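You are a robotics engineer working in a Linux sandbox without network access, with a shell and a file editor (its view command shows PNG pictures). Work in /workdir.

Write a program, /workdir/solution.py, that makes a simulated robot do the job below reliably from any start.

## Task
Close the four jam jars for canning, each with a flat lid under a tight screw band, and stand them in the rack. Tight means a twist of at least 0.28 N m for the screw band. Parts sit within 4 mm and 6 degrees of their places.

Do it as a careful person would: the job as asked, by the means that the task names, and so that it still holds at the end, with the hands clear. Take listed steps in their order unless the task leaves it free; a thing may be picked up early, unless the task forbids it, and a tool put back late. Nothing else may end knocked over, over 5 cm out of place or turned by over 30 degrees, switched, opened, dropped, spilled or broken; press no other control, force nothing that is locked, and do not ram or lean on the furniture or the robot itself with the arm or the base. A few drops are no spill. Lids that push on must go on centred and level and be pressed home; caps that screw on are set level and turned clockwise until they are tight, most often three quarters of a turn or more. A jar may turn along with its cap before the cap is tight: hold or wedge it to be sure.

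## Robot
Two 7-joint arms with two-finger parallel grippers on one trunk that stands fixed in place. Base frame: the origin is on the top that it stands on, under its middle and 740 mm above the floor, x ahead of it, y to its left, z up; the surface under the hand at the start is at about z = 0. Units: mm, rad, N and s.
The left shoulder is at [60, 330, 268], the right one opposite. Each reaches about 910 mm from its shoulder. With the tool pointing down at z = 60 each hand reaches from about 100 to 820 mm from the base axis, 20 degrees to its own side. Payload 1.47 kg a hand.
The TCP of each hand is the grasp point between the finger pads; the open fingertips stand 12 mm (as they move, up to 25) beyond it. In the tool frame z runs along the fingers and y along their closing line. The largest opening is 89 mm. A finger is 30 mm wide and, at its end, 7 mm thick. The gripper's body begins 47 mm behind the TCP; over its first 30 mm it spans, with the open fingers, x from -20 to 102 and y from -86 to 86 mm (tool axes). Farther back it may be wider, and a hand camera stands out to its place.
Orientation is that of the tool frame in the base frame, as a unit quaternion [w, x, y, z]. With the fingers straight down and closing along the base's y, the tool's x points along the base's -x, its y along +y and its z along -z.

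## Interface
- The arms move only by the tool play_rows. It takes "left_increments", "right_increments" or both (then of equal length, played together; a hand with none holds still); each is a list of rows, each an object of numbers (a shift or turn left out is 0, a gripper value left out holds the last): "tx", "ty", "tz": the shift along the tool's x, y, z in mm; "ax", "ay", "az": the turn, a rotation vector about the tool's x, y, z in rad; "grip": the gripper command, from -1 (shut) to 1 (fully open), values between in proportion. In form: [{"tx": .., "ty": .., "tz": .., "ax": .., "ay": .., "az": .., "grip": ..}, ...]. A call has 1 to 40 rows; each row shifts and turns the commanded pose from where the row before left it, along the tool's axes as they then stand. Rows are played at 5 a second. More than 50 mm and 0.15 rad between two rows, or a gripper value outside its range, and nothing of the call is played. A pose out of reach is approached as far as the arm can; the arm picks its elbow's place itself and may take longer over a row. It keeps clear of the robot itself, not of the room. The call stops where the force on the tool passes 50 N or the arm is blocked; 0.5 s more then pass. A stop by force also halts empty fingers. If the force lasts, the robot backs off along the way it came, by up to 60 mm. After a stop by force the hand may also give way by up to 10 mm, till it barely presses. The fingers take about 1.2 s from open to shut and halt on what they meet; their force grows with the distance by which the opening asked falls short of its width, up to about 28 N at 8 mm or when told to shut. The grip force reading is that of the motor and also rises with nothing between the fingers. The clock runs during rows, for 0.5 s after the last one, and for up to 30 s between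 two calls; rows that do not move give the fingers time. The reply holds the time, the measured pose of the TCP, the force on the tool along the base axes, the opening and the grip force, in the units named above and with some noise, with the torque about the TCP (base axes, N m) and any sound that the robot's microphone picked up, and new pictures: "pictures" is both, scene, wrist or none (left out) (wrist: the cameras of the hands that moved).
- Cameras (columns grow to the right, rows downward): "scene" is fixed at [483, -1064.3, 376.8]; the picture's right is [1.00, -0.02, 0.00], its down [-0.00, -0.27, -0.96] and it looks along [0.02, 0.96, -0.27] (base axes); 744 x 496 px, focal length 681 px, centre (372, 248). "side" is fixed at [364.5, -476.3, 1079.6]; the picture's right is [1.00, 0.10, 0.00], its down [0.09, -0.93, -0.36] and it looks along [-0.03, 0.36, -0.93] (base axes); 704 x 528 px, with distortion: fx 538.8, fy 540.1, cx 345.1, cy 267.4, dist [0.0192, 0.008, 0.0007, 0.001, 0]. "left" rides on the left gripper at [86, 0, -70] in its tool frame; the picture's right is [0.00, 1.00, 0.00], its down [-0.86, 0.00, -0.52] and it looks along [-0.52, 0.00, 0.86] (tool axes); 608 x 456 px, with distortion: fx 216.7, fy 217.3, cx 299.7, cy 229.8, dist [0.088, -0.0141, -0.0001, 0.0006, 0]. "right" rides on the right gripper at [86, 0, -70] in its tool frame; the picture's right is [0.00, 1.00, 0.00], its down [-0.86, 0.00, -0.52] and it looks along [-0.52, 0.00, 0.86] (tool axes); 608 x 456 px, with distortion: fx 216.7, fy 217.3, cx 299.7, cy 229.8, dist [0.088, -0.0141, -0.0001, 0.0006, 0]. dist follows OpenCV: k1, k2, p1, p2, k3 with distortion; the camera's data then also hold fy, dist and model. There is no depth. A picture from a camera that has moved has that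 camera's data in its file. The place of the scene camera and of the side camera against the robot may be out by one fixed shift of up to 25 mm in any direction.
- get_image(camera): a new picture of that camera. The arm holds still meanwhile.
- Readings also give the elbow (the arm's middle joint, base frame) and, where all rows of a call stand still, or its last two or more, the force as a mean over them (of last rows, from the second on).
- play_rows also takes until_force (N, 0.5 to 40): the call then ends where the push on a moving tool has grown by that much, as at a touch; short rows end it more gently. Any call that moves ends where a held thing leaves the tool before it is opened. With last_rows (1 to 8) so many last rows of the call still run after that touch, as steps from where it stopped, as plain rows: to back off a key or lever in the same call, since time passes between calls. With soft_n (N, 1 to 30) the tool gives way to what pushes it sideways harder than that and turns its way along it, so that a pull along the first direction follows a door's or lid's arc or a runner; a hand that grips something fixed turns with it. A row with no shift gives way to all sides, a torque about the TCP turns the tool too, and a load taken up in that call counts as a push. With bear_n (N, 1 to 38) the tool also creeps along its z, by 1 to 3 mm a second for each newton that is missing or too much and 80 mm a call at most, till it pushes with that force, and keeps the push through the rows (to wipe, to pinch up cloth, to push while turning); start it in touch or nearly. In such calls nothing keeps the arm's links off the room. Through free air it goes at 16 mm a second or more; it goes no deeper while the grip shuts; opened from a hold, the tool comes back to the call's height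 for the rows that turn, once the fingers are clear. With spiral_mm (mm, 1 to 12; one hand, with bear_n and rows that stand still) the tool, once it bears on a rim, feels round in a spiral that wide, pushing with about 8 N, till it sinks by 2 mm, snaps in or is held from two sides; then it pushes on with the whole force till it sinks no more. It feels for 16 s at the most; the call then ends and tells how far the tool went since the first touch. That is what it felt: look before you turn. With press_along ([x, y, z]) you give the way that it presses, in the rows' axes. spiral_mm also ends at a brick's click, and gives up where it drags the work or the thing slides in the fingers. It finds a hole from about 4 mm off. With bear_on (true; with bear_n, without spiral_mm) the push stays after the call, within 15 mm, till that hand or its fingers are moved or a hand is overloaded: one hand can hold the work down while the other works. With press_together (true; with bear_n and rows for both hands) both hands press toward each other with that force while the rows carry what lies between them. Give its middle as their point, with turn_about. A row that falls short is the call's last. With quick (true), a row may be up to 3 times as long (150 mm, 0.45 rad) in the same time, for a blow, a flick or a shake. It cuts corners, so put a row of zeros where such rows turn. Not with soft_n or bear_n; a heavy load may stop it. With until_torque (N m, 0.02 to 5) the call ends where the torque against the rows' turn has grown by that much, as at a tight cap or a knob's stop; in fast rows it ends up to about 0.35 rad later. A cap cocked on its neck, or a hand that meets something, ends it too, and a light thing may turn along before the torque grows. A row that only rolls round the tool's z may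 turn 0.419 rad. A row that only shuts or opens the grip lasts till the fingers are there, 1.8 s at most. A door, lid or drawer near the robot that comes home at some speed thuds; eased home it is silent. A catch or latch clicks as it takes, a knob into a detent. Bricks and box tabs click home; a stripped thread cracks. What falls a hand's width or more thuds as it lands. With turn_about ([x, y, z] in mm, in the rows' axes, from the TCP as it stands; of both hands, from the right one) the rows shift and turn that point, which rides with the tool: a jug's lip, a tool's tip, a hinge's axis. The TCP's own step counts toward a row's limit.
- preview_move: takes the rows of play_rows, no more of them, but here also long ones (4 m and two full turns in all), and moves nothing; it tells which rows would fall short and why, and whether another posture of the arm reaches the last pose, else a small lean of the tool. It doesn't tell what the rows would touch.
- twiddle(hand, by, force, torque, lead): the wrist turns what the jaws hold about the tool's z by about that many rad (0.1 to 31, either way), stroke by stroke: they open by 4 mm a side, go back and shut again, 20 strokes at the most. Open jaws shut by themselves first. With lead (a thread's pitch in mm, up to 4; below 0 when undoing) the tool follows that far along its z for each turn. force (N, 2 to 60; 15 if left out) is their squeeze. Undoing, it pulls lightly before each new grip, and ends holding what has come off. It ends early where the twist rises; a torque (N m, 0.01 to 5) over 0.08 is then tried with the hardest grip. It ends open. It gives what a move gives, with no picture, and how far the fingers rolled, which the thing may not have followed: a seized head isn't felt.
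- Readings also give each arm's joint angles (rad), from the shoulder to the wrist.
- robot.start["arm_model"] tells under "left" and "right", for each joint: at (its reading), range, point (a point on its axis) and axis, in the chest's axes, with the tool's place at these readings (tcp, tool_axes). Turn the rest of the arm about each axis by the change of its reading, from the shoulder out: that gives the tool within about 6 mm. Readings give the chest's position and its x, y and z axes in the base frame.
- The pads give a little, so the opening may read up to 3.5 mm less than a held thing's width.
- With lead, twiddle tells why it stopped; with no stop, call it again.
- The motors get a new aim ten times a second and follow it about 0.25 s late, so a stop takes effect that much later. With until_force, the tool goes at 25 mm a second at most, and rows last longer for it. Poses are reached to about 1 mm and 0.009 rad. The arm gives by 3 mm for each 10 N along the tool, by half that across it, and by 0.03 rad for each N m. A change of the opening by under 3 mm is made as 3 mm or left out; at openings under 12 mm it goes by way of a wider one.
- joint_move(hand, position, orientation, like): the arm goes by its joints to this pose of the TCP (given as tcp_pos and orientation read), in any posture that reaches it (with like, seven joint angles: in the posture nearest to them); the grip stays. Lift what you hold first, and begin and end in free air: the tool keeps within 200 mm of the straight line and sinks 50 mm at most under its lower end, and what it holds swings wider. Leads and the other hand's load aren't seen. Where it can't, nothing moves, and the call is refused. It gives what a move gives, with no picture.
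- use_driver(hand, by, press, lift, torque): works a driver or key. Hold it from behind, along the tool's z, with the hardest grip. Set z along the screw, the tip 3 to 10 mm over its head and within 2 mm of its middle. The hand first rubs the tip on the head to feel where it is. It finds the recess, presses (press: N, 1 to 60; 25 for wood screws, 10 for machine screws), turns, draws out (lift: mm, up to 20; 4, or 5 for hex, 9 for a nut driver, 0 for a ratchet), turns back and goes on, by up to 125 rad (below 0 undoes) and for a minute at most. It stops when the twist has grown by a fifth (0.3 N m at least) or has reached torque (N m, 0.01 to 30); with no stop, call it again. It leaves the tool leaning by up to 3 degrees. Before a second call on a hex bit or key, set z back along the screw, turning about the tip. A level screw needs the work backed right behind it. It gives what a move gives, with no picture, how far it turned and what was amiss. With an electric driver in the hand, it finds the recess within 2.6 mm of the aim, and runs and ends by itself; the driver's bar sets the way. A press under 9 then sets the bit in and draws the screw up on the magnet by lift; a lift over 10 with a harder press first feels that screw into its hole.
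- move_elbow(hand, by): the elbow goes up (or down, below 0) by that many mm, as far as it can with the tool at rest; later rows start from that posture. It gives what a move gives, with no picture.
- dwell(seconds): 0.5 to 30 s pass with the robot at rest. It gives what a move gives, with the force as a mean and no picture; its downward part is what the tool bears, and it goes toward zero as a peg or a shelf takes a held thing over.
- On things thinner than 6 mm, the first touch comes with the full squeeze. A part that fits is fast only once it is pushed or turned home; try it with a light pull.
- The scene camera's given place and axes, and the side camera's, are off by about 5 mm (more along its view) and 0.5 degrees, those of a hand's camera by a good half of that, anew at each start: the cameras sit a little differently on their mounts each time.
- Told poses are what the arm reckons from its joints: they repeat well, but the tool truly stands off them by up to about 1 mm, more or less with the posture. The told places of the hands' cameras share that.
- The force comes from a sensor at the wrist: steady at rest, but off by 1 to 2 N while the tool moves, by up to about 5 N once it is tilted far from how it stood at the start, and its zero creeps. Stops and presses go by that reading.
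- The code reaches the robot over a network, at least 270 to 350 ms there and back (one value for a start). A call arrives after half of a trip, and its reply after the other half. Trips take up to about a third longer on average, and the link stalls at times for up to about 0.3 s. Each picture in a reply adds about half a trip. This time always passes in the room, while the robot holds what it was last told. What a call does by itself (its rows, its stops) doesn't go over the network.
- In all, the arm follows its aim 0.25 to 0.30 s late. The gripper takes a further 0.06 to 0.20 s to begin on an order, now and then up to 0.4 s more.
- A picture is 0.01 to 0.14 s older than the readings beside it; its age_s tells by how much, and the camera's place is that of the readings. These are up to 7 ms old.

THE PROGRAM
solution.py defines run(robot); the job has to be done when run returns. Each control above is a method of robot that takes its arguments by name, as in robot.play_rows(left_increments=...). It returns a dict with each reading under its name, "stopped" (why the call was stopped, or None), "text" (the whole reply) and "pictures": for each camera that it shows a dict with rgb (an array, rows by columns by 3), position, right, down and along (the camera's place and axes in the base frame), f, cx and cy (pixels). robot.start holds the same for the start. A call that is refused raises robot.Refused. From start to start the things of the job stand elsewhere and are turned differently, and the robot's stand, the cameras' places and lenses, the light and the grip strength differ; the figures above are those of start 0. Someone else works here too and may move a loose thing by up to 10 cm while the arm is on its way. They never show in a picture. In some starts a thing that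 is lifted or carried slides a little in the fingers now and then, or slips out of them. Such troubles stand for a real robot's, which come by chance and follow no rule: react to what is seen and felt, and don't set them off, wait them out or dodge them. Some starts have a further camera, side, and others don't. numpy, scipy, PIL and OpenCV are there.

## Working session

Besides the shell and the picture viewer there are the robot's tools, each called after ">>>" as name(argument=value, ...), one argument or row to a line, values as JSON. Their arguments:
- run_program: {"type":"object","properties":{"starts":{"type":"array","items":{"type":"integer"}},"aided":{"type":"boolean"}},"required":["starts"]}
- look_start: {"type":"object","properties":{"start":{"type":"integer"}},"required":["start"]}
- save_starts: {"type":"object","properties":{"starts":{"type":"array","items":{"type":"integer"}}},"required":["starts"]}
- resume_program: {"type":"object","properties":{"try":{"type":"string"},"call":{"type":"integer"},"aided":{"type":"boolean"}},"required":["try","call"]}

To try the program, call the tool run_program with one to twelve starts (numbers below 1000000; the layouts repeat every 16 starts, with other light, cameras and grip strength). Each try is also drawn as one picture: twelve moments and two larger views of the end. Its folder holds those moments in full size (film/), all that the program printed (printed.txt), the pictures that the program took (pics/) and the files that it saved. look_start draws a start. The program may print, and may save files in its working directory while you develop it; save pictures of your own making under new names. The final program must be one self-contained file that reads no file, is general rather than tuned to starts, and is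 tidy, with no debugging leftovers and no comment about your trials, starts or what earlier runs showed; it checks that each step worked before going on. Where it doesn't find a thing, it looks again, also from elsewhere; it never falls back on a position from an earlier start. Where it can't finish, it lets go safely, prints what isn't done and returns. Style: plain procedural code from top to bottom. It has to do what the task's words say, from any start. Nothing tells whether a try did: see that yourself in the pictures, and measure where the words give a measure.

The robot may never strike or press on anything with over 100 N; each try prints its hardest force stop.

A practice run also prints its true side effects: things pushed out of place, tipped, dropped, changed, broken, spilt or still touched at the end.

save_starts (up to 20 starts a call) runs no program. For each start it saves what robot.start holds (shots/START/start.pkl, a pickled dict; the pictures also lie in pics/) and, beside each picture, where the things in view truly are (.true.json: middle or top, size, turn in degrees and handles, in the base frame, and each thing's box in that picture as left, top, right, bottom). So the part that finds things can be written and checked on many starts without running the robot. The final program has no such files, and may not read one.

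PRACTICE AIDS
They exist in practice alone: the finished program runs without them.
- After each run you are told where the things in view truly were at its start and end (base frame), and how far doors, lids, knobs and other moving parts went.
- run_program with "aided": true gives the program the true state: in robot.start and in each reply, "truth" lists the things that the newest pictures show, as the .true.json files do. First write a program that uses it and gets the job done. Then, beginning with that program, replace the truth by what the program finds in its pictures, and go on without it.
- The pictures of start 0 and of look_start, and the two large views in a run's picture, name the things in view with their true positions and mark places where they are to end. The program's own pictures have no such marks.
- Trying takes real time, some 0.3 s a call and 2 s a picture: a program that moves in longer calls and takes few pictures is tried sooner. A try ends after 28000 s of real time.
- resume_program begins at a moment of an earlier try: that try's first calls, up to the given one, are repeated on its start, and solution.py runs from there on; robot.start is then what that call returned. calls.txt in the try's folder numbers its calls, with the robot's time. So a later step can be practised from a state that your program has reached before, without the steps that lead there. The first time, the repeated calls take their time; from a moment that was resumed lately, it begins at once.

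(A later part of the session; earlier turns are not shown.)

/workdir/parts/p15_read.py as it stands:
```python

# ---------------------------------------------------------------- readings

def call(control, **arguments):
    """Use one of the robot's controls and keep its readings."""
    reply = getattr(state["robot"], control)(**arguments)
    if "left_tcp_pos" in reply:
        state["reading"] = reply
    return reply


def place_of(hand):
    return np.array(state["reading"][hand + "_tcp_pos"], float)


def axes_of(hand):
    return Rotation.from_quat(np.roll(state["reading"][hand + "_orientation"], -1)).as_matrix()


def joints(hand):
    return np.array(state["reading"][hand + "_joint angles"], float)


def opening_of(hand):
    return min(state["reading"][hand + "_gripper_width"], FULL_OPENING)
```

```bash
cd /workdir && ls -la . dev && cat dev/build.py && cat dev/log.py && cat dev/sh.sh && cat dev/ed.py
```

```text
.:
total 128
drwxr-xr-x  9 agent agent  4096 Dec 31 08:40 .
drwxr-xr-x 22 root  root   4096 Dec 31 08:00 ..
drwxr-xr-x  2 agent agent  4096 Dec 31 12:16 dev
drwxr-xr-x  2 agent agent  4096 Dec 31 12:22 parts
drwxr-xr-x  2 agent agent  4096 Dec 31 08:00 pics
drwxr-xr-x 28 agent agent  4096 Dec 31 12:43 runs
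drwxr-xr-x 38 agent agent  4096 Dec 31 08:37 shots
-rw-r--r--  1 agent agent 82721 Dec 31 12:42 solution.py
drwxr-xr-x  3 agent agent  4096 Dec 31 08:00 start0
-rw-r--r--  1 agent agent   352 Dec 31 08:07 tools_common.py
drwxr-xr-x  2 agent agent  4096 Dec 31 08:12 view

dev:
total 112
drwxr-xr-x 2 agent agent 4096 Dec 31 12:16 .
drwxr-xr-x 9 agent agent 4096 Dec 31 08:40 ..
-rw-r--r-- 1 agent agent 3808 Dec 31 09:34 aided.py
-rw-r--r-- 1 agent agent  658 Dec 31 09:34 build.py
-rw-r--r-- 1 agent agent  685 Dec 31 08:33 cam.py
-rw-r--r-- 1 agent agent 2257 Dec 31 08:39 carve.py
-rw-r--r-- 1 agent agent  523 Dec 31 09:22 ed.py
-rw-r--r-- 1 agent agent 2946 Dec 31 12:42 fake.py
-rw-r--r-- 1 agent agent  521 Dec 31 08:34 kin.py
-rw-r--r-- 1 agent agent 2358 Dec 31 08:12 lib0.py
-rw-r--r-- 1 agent agent 4939 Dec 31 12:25 log.py
-rw-r--r-- 1 agent agent  763 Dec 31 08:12 mont.py
-rw-r--r-- 1 agent agent 2228 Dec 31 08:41 mot0.py
-rw-r--r-- 1 agent agent 1461 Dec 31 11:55 mounts007.pkl
-rw-r--r-- 1 agent agent 2936 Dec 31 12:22 off.py
-rw-r--r-- 1 agent agent 1125 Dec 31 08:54 plan_view.py
-rw-r--r-- 1 agent agent 1938 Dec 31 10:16 probe.py
-rw-r--r-- 1 agent agent  538 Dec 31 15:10 sh.sh
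-rw-r--r-- 1 agent agent 2094 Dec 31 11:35 t_col.py
-rw-r--r-- 1 agent agent 1420 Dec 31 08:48 t_geo.py
-rw-r--r-- 1 agent agent 1114 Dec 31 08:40 t_hold.py
-rw-r--r-- 1 agent agent 1726 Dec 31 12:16 t_look.py
-rw-r--r-- 1 agent agent 1040 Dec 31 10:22 t_probe.py
-rw-r--r-- 1 agent agent 1182 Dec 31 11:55 t_rack.py
-rw-r--r-- 1 agent agent  752 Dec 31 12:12 t_room.py
-rw-r--r-- 1 agent agent  563 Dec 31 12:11 t_spot.py
-rw-r--r-- 1 agent agent 1623 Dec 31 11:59 t_trace.py
import sys,glob,re
src='\n\n\n'.join(open(f).read().strip('\n') for f in sorted(glob.glob('/workdir/parts/p*.py')))+'\n'
for m in sys.argv[1:]:
    if m=='aided':
        sys.path.insert(0,'/workdir/dev'); from off import *
        W=[]
        for s in range(16):
            T=truth(s); L,(n,o),_=true_room(T)
            W.append(dict(leaflet=L.tolist(),wall=(n.tolist(),float(o)),rack=true_rack(T).tolist(),things=[(t['kind'],t['top'].tolist()) for t in true_things(T)]))
        src+='WORLDS='+repr(W)+'\n'
    src+=open(f'/workdir/dev/{m}.py').read()
open('/workdir/solution.py','w').write(src); compile(src,'s','exec'); print(src.count('\n'),'lines')

# ================================================================ development wrapper
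import time, pickle, traceback
np.set_printoptions(precision=1, suppress=True, linewidth=200)
DEV = {"n": 0, "pic": 0, "ctx": "", "truth": None, "t0": time.time()}
_call = call
def call(control, **a):
    t = time.time(); DEV["n"] += 1
    h = a.get("hand") or a.get("camera") or ("left" if "left_increments" in a else "right" if "right_increments" in a else DEV.get("h", "left"))
    if h not in HANDS: h = "left"
    DEV["h"] = h
    try: r = _call(control, **a)
    except state["robot"].Refused as e:
        print(f"  [{DEV['n']}] {control} {h[0]} REFUSED {str(e)[:200]}", np.round(a.get("position", 0)), np.round(a.get("like", 0), 2).tolist()); raise
    if control == "preview_move":
        if "fall short" in r["text"]: print(f"  [{DEV['n']}] PREVIEW", r["text"][:300])
    elif control == "get_image":
        DEV["truth"] = r.get("truth")
        raw = dict(r["pictures"][a["camera"]]); raw["rgb"] = cv2.imencode(".png", raw["rgb"])[1]
        DEV["pic"] += 1
        pickle.dump(dict(raw=raw, camera=a["camera"], reading={k: v for k, v in state["reading"].items() if k not in ("pictures", "truth")}, truth=r.get("truth"), ctx=DEV["ctx"], n=DEV["n"],
                         state={k: state.get(k) for k in ("things", "holds", "rack", "mounts", "leaflet", "wall", "stands")}, target=DEV.get("target")), open(f"p{DEV['pic']:03d}.pkl", "wb"))
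        print(f"  [{DEV['n']}] picture p{DEV['pic']:03d} {a['camera']}")
    else:
        rows = a.get(h + "_increments", [])
        what = control[:5] + (f" grip{rows[0]['grip']:.2f}" if rows and "grip" in rows[0] else f" x{len(rows)}" if rows else "") + "".join(f" {k[6:]}{v}" for k, v in a.items() if k.startswith("until"))
        ex = {k: v for k, v in r.items() if k not in DEV["keys"] and k != "truth" and "joints allow" not in k and "mean force" not in k and "stopped in" not in k}
        if control == "joint_move" and np.abs(joints(h) - a["like"]).max() > 0.08: ex["QERR"] = np.round(joints(h) - a["like"], 2).tolist()
        print(f"  [{DEV['n']}] {h[0]} {what} t={r['time']} p={r[h+'_tcp_pos']} yaw={np.degrees(bearing(axes_of(h)[:,0])):.0f} F={r.get(h+'_mean force') or r[h+'_force']} Tz={r[h+'_torque'][2]} w={r[h+'_gripper_width']} {(r['stopped'] or '').replace('the force on the tool changed by as much as was asked','F')[:110]}", ex or "")
    return r
def _spy(name):
    f = globals()[name]
    def w(*a):
        show = [f"{x['kind']}{x['top']}" if isinstance(x, dict) and "top" in x else len(x) if isinstance(x, list) else x for x in a]
        DEV["ctx"] = name
        print(name.upper(), *show, f"(real {time.time() - DEV['t0']:.0f})")
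        try: r = f(*a)
        except Trouble as e:
            print("TROUBLE in", name, e); raise
        if r is not None: print("   ->", name, (len(r), state["mounts"]) if isinstance(r, list) else r)
        return r
    globals()[name] = w
for _n in ("take", "put_lid", "run_band_down", "tighten", "twist_home", "stow", "set_aside", "survey", "make_safe", "calibrate", "learn_room", "all_racked"):
    if _n in globals(): _spy(_n)
_lower = lower
def lower(hand, top, **k):
    r = _lower(hand, top, **k); print(f"   lower {top} -> {r:.1f}"); return r
def _true(near, reach=45):
    return [(t["name"].split()[-1], t["centre"], t["tilt"], t["yaw"]) for t in DEV["truth"] or [] if t["name"].split()[-1] in RADIUS and apart(np.array(t["centre"]), near) < reach]
_look = look
def look(hand, target):
    DEV["target"] = target; before = [(t, t["top"].copy()) for t in lying()]; r = _look(hand, target)
    for t, top in before:
        if length(t["top"] - top) > 8: print("   MOVED", t["kind"], top, t["top"], _true(t["top"]))
    if not r: print("   NOTCALM")
    return r
_pinpoint = pinpoint
def pinpoint(picture, thing):
    top = thing["top"].copy(); r = _pinpoint(picture, thing); print("   pin", thing["kind"], thing["top"], "by", thing["top"] - top, _true(thing["top"], 20)); return r
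_check_hold = check_hold
def check_hold(hand, picture):
    h = state["holds"][hand]; o = h["offset"].copy(); r = _check_hold(hand, picture)
    print("   SLID" if length(h["offset"] - o) > 2.5 or not r else "   hold", h["offset"], "by", h["offset"] - o, f"lean {h['lean']:.2f}", [(k, (np.array(c) - place_of(hand)) @ axes_of(hand), t, y) for k, c, t, y in _true(place_of(hand), 30) if c[2] > 95]); return r
_adopt = adopt
def adopt(things):
    _adopt(things); print("   STOCK", complete(lying()), *[f"{t['kind']}{t['stage'] or ''}{t['top'].round().astype(int).tolist()}" for t in things], "rack", state["rack"], "leaflet", state["leaflet"], "wall", state["wall"])
_run = run
def run(robot):
    DEV["keys"] = set(robot.start)
    pickle.dump(robot.start, open("start.pkl", "wb"))
    try: _run(robot)
    except Exception: print("CRASH", traceback.format_exc())
    print(f"END real {time.time() - DEV['t0']:.0f}")
    print(" " * 2500)
tidy(){ sed 's/; the commanded.*//; s/stopped in row/STOP/; s/ play_//; s/(left hand)//; s/(right hand)//; s/the torque grew by the amount asked//' | cut -c1-${1:-170}; }
export OMP_NUM_THREADS=1
brief(){ for d in "$@"; do echo "== $d $(grep -h 'twist_home' $d/printed.txt | awk '{printf "%.2f ", $3}') lower: $(grep -h '   lower' $d/printed.txt | awk '{printf "%s ", $NF}')"; grep -E "went wrong|MOVED|SLID|CRASH|Error|REFUSED|PREVIEW|Not done|All four|While clear" $d/printed.txt | cut -c1-${W:-200} | uniq -c | head -${N:-12}; done; }
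def sub(f,*pairs):
    f='/workdir/parts/'+f+'.py' if '/' not in f else f
    s=open(f).read()
    for a,b in zip(pairs[::2],pairs[1::2]):
        assert s.count(a)==1,(s.count(a),a)
        s=s.replace(a,b)
    open(f,'w').write(s)
def redef(f,name,text):
    import re
    f='/workdir/parts/'+f+'.py'; s=open(f).read()
    m=re.search(r'^def '+name+r'\(.*?(?=^def |^# -----|\Z)',s,re.S|re.M)
    s=s[:m.start()]+(text.strip('\n')+'\n\n\n' if text.strip() else '')+s[m.end():]
    open(f,'w').write(s.rstrip('\n')+'\n\n')
```

```bash
cd /workdir/dev && cat p10_head.py p15_read.py p20_kin.py p25_clear.py p30_move.py
```

```text
cat: p10_head.py: No such file or directory
cat: p15_read.py: No such file or directory
cat: p20_kin.py: No such file or directory
cat: p25_clear.py: No such file or directory
cat: p30_move.py: No such file or directory
```

```bash
cd /workdir/parts && wc -l * && cat p10_head.py p15_read.py p20_kin.py p25_clear.py
```

```text
  146 p10_head.py
   26 p15_read.py
  145 p20_kin.py
  179 p25_clear.py
   92 p30_move.py
  127 p40_cam.py
   51 p45_room.py
   74 p50_rack.py
   52 p55_things.py
  106 p58_look.py
  122 p59_survey.py
  181 p60_handle.py
  221 p70_job.py
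   81 p90_run.py
 1603 total
"""Close four jam jars with flat lids and screw bands and stand them in the rack.

The hand cameras find the things. Each jar gets a lid and then a band, which is
run down while the jar stands on the table. One hand then lifts the jar by its
band into the other hand, twists the band tight and lowers the jar into the rack.
Lengths are in mm, angles in rad, forces in N and torques in N m.
"""
import itertools

import cv2
import numpy as np
from scipy import ndimage
from scipy.optimize import least_squares
from scipy.sparse.csgraph import dijkstra
from scipy.spatial import Delaunay
from scipy.spatial.distance import cdist
from scipy.spatial.transform import Rotation

HANDS = ("left", "right")
OTHER = {"left": "right", "right": "left"}
MIRROR = {"left": -1.0, "right": 1.0}
UP = np.array([0.0, 0.0, 1.0])
FULL_OPENING = 89.0
ARM_GAP = 16.0

# For each kind of thing: its size, how far its top lies beyond the TCP when
# it is held, and the openings that take it in and that hold it.
RADIUS = {"jar": 29.0, "lid": 26.5, "band": 30.5}
HEIGHT = {"jar": 76.0, "lid": 5.0, "band": 14.5}
DEPTH = {"jar": -26.0, "lid": 17.0, "band": 8.5}
OPEN = {"jar": 76.0, "lid": 70.0, "band": 76.0}
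SHUT = {"jar": 0.0, "lid": 50.0, "band": 0.0}
# Heights of a lid's top and a band's top.
LID_ON_STAND, LID_ON_JAR, BAND_ON_JAR, BAND_HOME = 25.0, 78.3, 85.5, 80.5
PITCH, TIGHT, JAR_WEIGHT = 4.7, 0.28, 2.3
# The TCP's height when a thing is carried, the longest turn in one go, and
# how far below its top the second hand holds a jar.
HOVER = {"jar": 200.0, "lid": 135.0, "band": 135.0}
STROKE = 4.8
HOLD_BELOW = 48.5

# The rims that show in a picture: the mix of colours that falls outward across
# each, its radius, and how far below the top its near and its far half lie.
# Then the share of them that has to fit.
RIMS = {"jar": (((-1, 0, 1), 26.0, 8.5, 2.0), ((1, 0, -1), 22.3, 0.0, 3.5)),
        "lid": (((-1, 2, -1), 26.55, 2.0, 0.0),),
        "band": (((-1, 0, 1), 30.25, 1.4, 0.6), ((1, 0, -1), 22.0, 0.6, 0.9))}
SURE = {"jar": 0.4, "lid": 0.55, "band": 0.55}
# The colour that marks a thing, and rings (weight, depth below the top, inner
# and outer radius) in which that colour speaks for it or against it.
MARKS = {"jar": ("jam", ((0.4, 9, 0, 22), (0.3, 35, 0, 22), (0.35, 62, 0, 22), (-0.5, 9, 31, 40))),
         "lid": ("gold", ((1.0, 0, 0, 24), (-1.0, 0, 29, 35))),
         "band": ("steel", ((1.0, 0, 23.5, 28.5), (-0.7, 0, 0, 18), (-0.7, 0, 34, 40)))}

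# The rack's rings and the dark dots in them, from the middle of its plate; its handles lie along x.
RINGS = 45.0 * np.array([[1, 1, 0], [-1, 1, 0], [-1, -1, 0], [1, -1, 0]])
DOTS = (RINGS[:, None] + RINGS * 12 / 45).reshape(-1, 3) + 8.0 * UP
PLATE_TOP, RING_TOP = 8.0, 40.0

# How far a jar has come, and the height of its top then.
BARE, LIDDED, BANDED, TIGHTENED, RACKED = range(5)
JAR_TOPS = (HEIGHT["jar"], LID_ON_JAR, BAND_HOME + 2, BAND_HOME, BAND_HOME + PLATE_TOP)
# The forms in which things may be found: kind, stage, height of the top.
FORMS = (("jar", BARE, JAR_TOPS[BARE]), ("jar", LIDDED, LID_ON_JAR), ("jar", BANDED, BAND_ON_JAR - 1),
         ("lid", BARE, LID_ON_STAND), ("lid", BARE, HEIGHT["lid"]), ("band", BARE, HEIGHT["band"]))
# Places from which the left hand surveys the table; the right one uses their mirror images.
LOOKOUTS = ((230, 140), (560, 220), (330, 400), (680, 60), (170, 100), (420, 60), (540, 420), (250, 220), (600, 160))
# How many steps may go wrong before the job is given up.
PATIENCE = 20

# Capsules (link, end, end, radius) round the right arm with all joints at zero,
# from its shoulder. The left arm is its mirror image.
ARM_CAPSULES = (
    (0, (0, 0, -250), (0, 0, -20), 55), (0, (-75, 0, -245), (-75, 0, -245), 25),
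    (2, (0, -10, 0), (0, 72, 0), 52), (2, (0, 75, 50), (0, 75, 105), 50),
    (3, (0, 5, 105), (0, 0, 225), 52), (3, (52, 25, 293), (52, -70, 293), 52),
    (4, (12, -66, 335), (-25, -62, 375), 46), (4, (-25, 0, 380), (-25, 0, 485), 44),
    (5, (-25, -35, 510), (-25, -72, 580), 34), (5, (-25, -62, 635), (-25, 15, 635), 44),
    (6, (-60, 0, 640), (-95, 0, 630), 47), (6, (-101, 0, 670), (-101, 0, 735), 41),
)
# Postures that are tried, as a swing of the elbow and a roll of the forearm.
USUAL = ((0.0, 0.0), (0.6, 0.0), (-0.6, 0.0))
UNUSUAL = ((1.0, 0.0), (-1.0, 0.0), (0.0, 2.7), (0.0, -2.7), (0.6, 2.4), (-0.6, -2.4), (0.4, -2.6), (-0.4, 2.6))
JOINT_WEIGHTS = np.array([1, 1, 1, 1, 0.6, 0.6, 0.3])
# The camera post that stands between the arms.
POST_CAPSULES = (
    (0, (0, 0, 15), (0, 0, 50), 47), (0, (-15, 0, 120), (-190, 0, 760), 23),
    (0, (-85, -20, 94), (48, -15, 94), 18), (0, (-85, 20, 94), (48, 15, 94), 18),
)
# Corners of the leaflet's sheet: along its foot, toward its back, up.
SHEET = np.array([[-210, -96, 0], [210, -96, 0], [210, 38, 265], [-210, 38, 265]], float)

state = {}
chance = np.random.default_rng(0)


class Trouble(Exception):
    """A step did not work out as planned."""


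# ---------------------------------------------------------------- geometry

def wrap(angle):
    return (angle + np.pi) % (2 * np.pi) - np.pi


def heading(angle):
    angle = np.asarray(angle, float)
    return np.stack([np.cos(angle), np.sin(angle), np.zeros_like(angle)], -1)


def bearing(vector):
    return np.arctan2(vector[..., 1], vector[..., 0])


def length(vector):
    return np.linalg.norm(vector, axis=-1)


def apart(a, b):
    """Level distance between places."""
    return length((a - b)[..., :2])


def at_height(place, z):
    return np.array([place[0], place[1], z], float)


def turn(rotation_vector):
    return Rotation.from_rotvec(rotation_vector).as_matrix()


def turn_vector(axes):
    return Rotation.from_matrix(axes).as_rotvec()


def tool_down(yaw, lean=0.0, toward=0.0):
    """Tool axes with the camera on the side yaw and the fingers leaning toward a bearing."""
    x = heading(yaw)
    return turn(lean * np.cross(heading(toward), UP)) @ np.stack([x, np.cross(x, UP), -UP], 1)


def tip_length(opening):
    """How far the fingertips stand beyond the TCP; they swing on links of 55 mm."""
    return np.sqrt(55.0 ** 2 - (35.5 - (FULL_OPENING - opening) / 2) ** 2) - 30.0


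# ---------------------------------------------------------------- readings

def call(control, **arguments):
    """Use one of the robot's controls and keep its readings."""
    reply = getattr(state["robot"], control)(**arguments)
    if "left_tcp_pos" in reply:
        state["reading"] = reply
    return reply


def place_of(hand):
    return np.array(state["reading"][hand + "_tcp_pos"], float)


def axes_of(hand):
    return Rotation.from_quat(np.roll(state["reading"][hand + "_orientation"], -1)).as_matrix()


def joints(hand):
    return np.array(state["reading"][hand + "_joint angles"], float)


def opening_of(hand):
    return min(state["reading"][hand + "_gripper_width"], FULL_OPENING)


# ---------------------------------------------------------------- arm model

def link_motions(points, axes, angles):
    """Turn and shift of each link, from the base out, for each row of joint angles."""
    spin = np.tile(np.eye(3), (len(angles), 1, 1))
    shift = np.zeros((len(angles), 3))
    motions = [(spin, shift)]
    for point, axis, angle in zip(points, axes, angles.T):
        step = turn(angle[:, None] * axis)
        shift = shift + np.einsum("nij,nj->ni", spin, point - step @ point)
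        spin = spin @ step
        motions.append((spin, shift))
    return motions


def string_balls(capsules):
    """Rows of (link, x, y, z, radius) that fill the capsules."""
    balls = []
    for link, a, b, radius in capsules:
        count = int(np.ceil(length(np.subtract(a, b)) / radius)) + 1
        balls += [(link, *middle, radius) for middle in np.linspace(a, b, count)]
    return np.array(balls)


def read_arm(start, hand):
    """The arm's joints, tool and links as they stand with all joints at zero."""
    model = start["arm_model"][hand]
    chest = np.array(start["chest position"])
    points = np.array(model["point"]) + chest
    axes = np.array(model["axis"]) / length(np.array(model["axis"]))[:, None]
    motions = [(spin[0], shift[0]) for spin, shift in link_motions(points, axes, -np.array([model["at"]]))]
    spin, shift = motions[7]
    balls = string_balls(ARM_CAPSULES)
    balls[:, 1:4] = balls[:, 1:4] * [1, MIRROR[hand], 1] + points[0]
    return {
        "points": np.array([s @ point + t for (s, t), point in zip(motions, points)]),
        "axes": np.array([s @ axis for (s, _), axis in zip(motions, axes)]),
        "tcp": spin @ (np.array(model["tcp"]) + chest) + shift,
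        "tool": turn(turn_vector(spin @ np.array(model["tool_axes"]).T)),
        "range": np.array(model["range"]),
        "shoulder": points[0],
        "balls": balls,
    }


def forward(hand, angles):
    """TCP places, tool axes and link motions for rows of joint angles."""
    arm = state["arms"][hand]
    motions = link_motions(arm["points"], arm["axes"], np.atleast_2d(angles))
    spin, shift = motions[7]
    return spin @ arm["tcp"] + shift, spin @ arm["tool"], motions


def solve(hand, places, axes, seeds):
    """Joint angles near the seeds for the poses, and whether each of them reaches its pose."""
    arm = state["arms"][hand]
    angles = np.array(np.atleast_2d(seeds), float)
    lever = 300.0
    for _ in range(25):
        tcp, tool, motions = forward(hand, angles)
        error = np.hstack([(places - tcp) / lever, turn_vector(axes @ tool.transpose(0, 2, 1))])
        if np.abs(error).max() < 1e-4:
            break
        columns = []
        for (spin, shift), point, axis in zip(motions, arm["points"], arm["axes"]):
            along = spin @ axis
            columns.append(np.hstack([np.cross(along, tcp - spin @ point - shift) / lever, along]))
        jacobian = np.stack(columns, 2)
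        square = jacobian @ jacobian.transpose(0, 2, 1) + 1e-3 * np.eye(6)
        step = (jacobian.transpose(0, 2, 1) @ np.linalg.solve(square, error[..., None]))[..., 0]
        angles += step / np.maximum(1, np.abs(step).max(1, keepdims=True) / 0.3)
    return angles, np.abs(error).max(1) < 2e-3


def elbow_up(hand, places, axes, swings=0.0, rolls=0.0):
    """Postures that come close to the poses, as seeds: the elbow swung from straight up, the forearm rolled."""
    arm = state["arms"][hand]
    upper, fore = arm["points"][3] - arm["points"][1], arm["points"][5] - arm["points"][3]
    offset, _, tool_length = np.abs(arm["tcp"] - arm["points"][5])
    side = np.sign(np.cos(rolls))
    offset = side * offset
    wrist = places - tool_length * axes[:, :, 2] - arm["shoulder"]
    out = heading(bearing(wrist))
    pitch = np.arctan2((axes[:, :, 2] * out).sum(1), -axes[:, 2, 2]).clip(-0.7, 1.4)
    radius, height = length(wrist[:, :2]) - offset * np.cos(pitch), wrist[:, 2] - offset * np.sin(pitch)
    a, b, c = length(upper), length(fore), np.hypot(radius, height)
    rise = np.arccos(np.clip((a * a + c * c - b * b) / (2 * a * c), -1, 1))
    bend = np.arccos(np.clip((c * c - a * a - b * b) / (2 * a * b), -1, 1))
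    angles = np.zeros((len(places), 7))
    angles[:, 0] = MIRROR[hand] * bearing(wrist) - 0.7 * swings
    angles[:, 2], angles[:, 4] = swings, rolls - 0.4 * swings
    angles[:, 1] = np.arctan2(radius, height) - rise - np.arctan2(upper[0], upper[2])
    angles[:, 3] = bend + np.arctan2(upper[0], upper[2]) - np.arctan2(fore[0], fore[2])
    angles[:, 5] = side * (np.pi - pitch - angles[:, 1] - angles[:, 3])
    rest = forward(hand, angles)[1].transpose(0, 2, 1) @ axes
    angles[:, 6] = MIRROR[hand] * np.arctan2(rest[:, 1, 0] - rest[:, 0, 1], rest[:, 0, 0] + rest[:, 1, 1])
    return angles


def joint_room(hand, angles):
    """How far the postures are from a joint's end or from a stretched elbow."""
    low, high = state["arms"][hand]["range"].T
    return np.minimum(np.minimum(angles - low, high - angles).min(-1), angles[..., 3] - 0.55)


def hand_balls(opening):
    """Balls round the gripper and its camera, in tool axes."""
    half, tip = opening / 2, tip_length(opening)
    capsules = [(7, (3, -28, -66), (3, 28, -66), 27), (7, (0, -16, -110), (0, 16, -110), 38),
                (7, (91, 0, -77), (91, 0, -77), 21), (7, (50, 0, -112), (70, 0, -98), 13)]
    for side in (-1, 1):
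        capsules += [(7, (-10, side * (half + 4), tip - 6), (10, side * (half + 4), tip - 6), 6),
                     (7, (-8, side * (half + 8), tip - 22), (8, side * (half + 8), tip - 22), 9),
                     (7, (0, side * (half + 16), tip - 45), (0, side * (half + 34), tip - 73), 14),
                     (7, (-44, side * 9, -87), (-44, side * 9, -102), 21)]
    return string_balls(capsules)


def load_balls(hold):
    """Balls round the edges of a held thing, in tool axes. They count as link 8."""
    up = tool_down(0.0, hold["lean"])[2]
    across = np.cross([0, 1, 0], up)
    kind = hold["thing"]["kind"]
    size = 10.0 if kind == "jar" else 7.0
    ring = (RADIUS[kind] + 1 - size) * heading(np.arange(10) * np.pi / 5)[:, :2] @ [across, (0, 1, 0)]
    depths = (15, 42, BAND_HOME - size) if kind == "jar" else (HEIGHT[kind] / 2,)
    return np.array([(8, *(hold["offset"] - depth * up + point), size) for depth in depths for point in ring])


def arm_balls(hand, angles, opening, hold=None):
    """Middles, radii and link numbers of the balls round an arm and what it holds."""
    tcp, tool, motions = forward(hand, angles)
    links, gripper = state["arms"][hand]["balls"], hand_balls(opening)
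    if hold:
        gripper = np.vstack([gripper, load_balls(hold)])
    middles = [links[links[:, 0] == link, 1:4] @ spin.transpose(0, 2, 1) + shift[:, None]
               for link, (spin, shift) in enumerate(motions)]
    middles.append(gripper[:, 1:4] @ tool.transpose(0, 2, 1) + tcp[:, None])
    balls = np.vstack([links, gripper])
    return np.concatenate(middles, 1), balls[:, 4], balls[:, 0]


def balls_now(hand):
    return arm_balls(hand, joints(hand), opening_of(hand), state["holds"][hand])

# ---------------------------------------------------------------- keeping clear

def lying(kind=None):
    """The known things, of one kind or of all, that are in neither hand."""
    return [thing for thing in state["things"] if kind in (None, thing["kind"])
            and not any(hold and hold["thing"] is thing for hold in state["holds"].values())]


def seen_from(pose, points):
    """Coordinates of points in the axes of a body that stands at (x, y, yaw)."""
    offset = points - at_height(pose, 0)
    return offset @ heading(pose[2]), offset @ heading(pose[2] + np.pi / 2), offset[..., 2]


def beyond(*gaps):
    return np.sqrt(sum(np.maximum(gap, 0) ** 2 for gap in gaps))


def clutter_gap(points, visited=None):
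    """Distance of points from all that stands on the table, but for the thing at the visited place."""
    x, y, z = seen_from(state["leaflet"], points)
    slope = (SHEET[3] - SHEET[0]) / length(SHEET[3] - SHEET[0])
    in_front = slope[1] * z - slope[2] * (y - SHEET[0, 1])
    gaps = [beyond(np.abs(x) - SHEET[1, 0], np.max([in_front, np.abs(y) + SHEET[0, 1], z - SHEET[2, 2]], 0)) - 12]
    if state["rack"] is not None:
        x, y, z = seen_from(state["rack"], points)
        gaps += [beyond(np.abs(x) - 80, np.abs(y) - 80, z - RING_TOP), beyond(np.abs(x) - 115, np.abs(y) - 33, z - 53)]
    drums = [(thing["top"], RADIUS[thing["kind"]]) for thing in lying()] + state["stands"]
    gaps += [beyond(apart(points, top) - radius, points[..., 2] - top[2])
             for top, radius in drums if visited is None or apart(top, visited) > 20]
    return np.min(gaps, 0)


def ball_gap(middles, radii, other_middles, other_radii):
    """For each posture, the least distance between its balls and a fixed set of balls."""
    gaps = cdist(middles.reshape(-1, 3), other_middles.reshape(-1, 3)).reshape(*middles.shape[:2], -1, len(other_radii))
    return ((gaps - other_radii).min((2, 3)) - radii).min(1)


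def clearances(hand, angles, opening, hold, other, visited=None):
    """For each posture, its room toward the things, wall, table, own links, post, other arm and joint ends."""
    middles, radii, links = arm_balls(hand, angles, opening, hold)
    outer, inner = links >= 6, links <= 3
    own = length(middles[:, outer, None] - middles[:, None, inner]) - radii[outer, None] - radii[inner]
    middles, radii, links = middles[:, links > 0], radii[links > 0], links[links > 0]
    margins = np.where(links < 7, 4.0, 0.0)
    lifted = (radii > 10) | (visited is None)
    normal, distance = state["wall"]
    return np.stack([(clutter_gap(middles, visited) - radii - margins).min(1),
                     (distance - middles @ normal - radii - 3 * (4 - margins)).min(1),
                     (middles[..., 2] - radii)[:, lifted].min(1),
                     own.min((1, 2)) - 15,
                     ball_gap(middles, radii + 2 * margins, state["post"][:, 1:4], state["post"][:, 4]),
                     ball_gap(middles, radii, *other[:2]) - ARM_GAP,
                     150 * (joint_room(hand, np.atleast_2d(angles)) - 0.04)], 1)


def crowding(rooms):
    return 60 * np.exp(-rooms.clip(-20) / 10).sum(-1)


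def ways_through(hand, stages, other, visited=None, variants=USUAL):
    """Clear ways through stages (places, axes, opening, hold) that each offer the same choices.

    A way is a choice with the arm's posture at each stage. The best way comes first.
    """
    places, axes = stages[0][:2]
    choices = np.tile(np.arange(len(places)), len(variants))
    seeds = elbow_up(hand, places[choices], axes[choices], *np.repeat(variants, len(places), 0).T)
    postures, rooms = seeds[:, None], np.full((len(choices), 1), np.inf)
    keep = length(places - 247 * axes[:, :, 2] - state["arms"][hand]["shoulder"])[choices] < 740
    for places, axes, opening, hold in stages:
        choices, postures, rooms = choices[keep], postures[keep], rooms[keep]
        if not len(choices):
            return []
        angles, keep = solve(hand, places[choices], axes[choices], postures[:, -1])
        postures = np.concatenate([postures, angles[:, None]], 1)
        rooms = np.minimum(rooms, clearances(hand, angles, opening, hold, other, visited))
        keep &= rooms.min(1) > 0
    first = postures[:, 1]
    costs = (crowding(rooms) + np.abs(postures[:, 1:, [2, 4]]).max(1) @ [3, 6] + np.abs(first[:, 6])
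             + 2 * np.abs(first - joints(hand)).max(1))
    return [{"choice": choices[k], "postures": postures[k, 1:], "room": rooms[k].min(), "cost": costs[k]}
            for k in np.argsort(costs) if keep[k]]


def upright(hand, places, rolls):
    """Postures with the tool straight down and the camera turned by rolls from outward, and which are in reach."""
    yaws = bearing(places - state["arms"][hand]["shoulder"]) + rolls
    axes = np.array([tool_down(yaw) for yaw in yaws])
    return solve(hand, places, axes, elbow_up(hand, places, axes))


def waypoints(hand, ends, other):
    """Clear postures above the two ends of a route and spread over the table."""
    places, axes, _ = forward(hand, ends)
    shifts = np.array([(x, y, z) for x, y in ((0, 0), (110, 0), (-110, 0), (0, 110), (0, -110)) for z in (50, 130, 230)])
    near, reached = solve(hand, (places[:, None] + shifts).reshape(-1, 3), axes.repeat(len(shifts), 0),
                          ends.repeat(len(shifts), 0))
    fan = np.array([at_height(state["arms"][hand]["shoulder"] + radius * heading(angle), z)
                    for radius in (280, 400, 530) for angle in np.arange(-1.6, 1.7, 0.4) for z in (240, 400)])
    wide, wide_reached = upright(hand, fan, 0.0)
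    wide[:, 6] = np.resize([*ends[:, 6], ends[:, 6].mean(), 0, ends[:, 6].mean()], len(wide))
    postures = np.vstack([near[reached], wide[wide_reached]])
    return postures[clearances(hand, postures, opening_of(hand), state["holds"][hand], other).min(1) > 14]


def leg_is_clear(hand, ends, other, route_ends=None):
    """Whether a joint move keeps its distance, stays near the straight line and carries a jar upright."""
    hold = state["holds"][hand]
    count = int(length((ends[1] - ends[0]) * [30, 30, 20, 20, 12, 12, 6])) + 4
    angles = np.linspace(*ends, count)
    places, axes, _ = forward(hand, angles)
    if (length(places - np.linspace(places[0], places[-1], count)).max() > 170
            or places[:, 2].min() < places[[0, -1], 2].min() - 35
            or hold and hold["thing"]["kind"] == "jar" and (axes[:, 2] @ axes[0, 2]).min() < 0.99):
        return False
    rooms = clearances(hand, np.vstack([ends if route_ends is None else route_ends, angles]), opening_of(hand), hold, other)
    return (rooms > np.minimum(12, rooms[:2].min(0) - 2)).all()


def feelers(hand, ends, other):
    """Postures reached by short clear moves out from the two ends of a route, till the two sets meet."""
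    trees = [[ends[0]], [ends[1]]]
    for _ in range(700):
        aim = chance.uniform(ends.min(0) - 0.6, ends.max(0) + 0.6)
        for tree in trees:
            near = min(tree, key=lambda posture: length((posture - aim) * JOINT_WEIGHTS))
            for posture in np.linspace(near, aim, int(length((aim - near) * JOINT_WEIGHTS) / 0.35) + 2)[1:]:
                if not leg_is_clear(hand, np.array([near, posture]), other, ends):
                    break
                near = posture
                tree.append(near)
            met, aim = length(near - aim) < 1e-6, near
        if met:
            return np.vstack(trees)
        trees.reverse()
    return ends[:0]


def find_route(hand, start, goal, other, barred=()):
    """Postures that lead to the goal by clear joint moves, leaving out legs that were refused, or None."""
    ends = np.array([start, goal])
    for cramped in (False, True):
        between = feelers(hand, ends, other) if cramped else waypoints(hand, ends, other)
        nodes = np.vstack([ends, between])
        costs = cdist(nodes * JOINT_WEIGHTS, nodes * JOINT_WEIGHTS) ** (1 + cramped) + 0.5
        for a, b in barred:
            costs[np.ix_(length(nodes - a) < 0.3, length(nodes - b) < 0.3)] = np.inf
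        tested = set()
        while len(tested) < 300:
            before = dijkstra(costs, indices=0, return_predecessors=True)[1]
            route = [1]
            while route[0] > 0:
                route.insert(0, before[route[0]])
            if route[0] < 0:
                break
            legs = set(zip(route, route[1:])) - tested
            if not legs:
                return nodes[route[1:]]
            tested |= legs
            for a, b in legs:
                if not leg_is_clear(hand, nodes[[a, b]], other, ends):
                    costs[a, b] = np.inf
    return None


def find_rest(hand):
    """A folded posture in which the arm is out of the other's way."""
    shoulder = state["arms"][hand]["shoulder"]
    places = np.array([at_height(shoulder + radius * heading(angle), z) for radius in (230, 280)
                       for angle in np.arange(-1.4, 1.5, 0.1) for z in (340, 420)])
    angles, reached = upright(hand, places, 0.0)
    base = state["arms"][OTHER[hand]]["balls"][:1]
    rooms = clearances(hand, angles, FULL_OPENING, None, (base[:, 1:4], base[:, 4]))
    merit = 0.2 * places[:, 2] - 0.1 * places[:, 0] - np.abs(places[:, 1] - 1.45 * shoulder[1]) - 2 * crowding(rooms)
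    return angles[np.where(reached, merit, -np.inf).argmax()]
```

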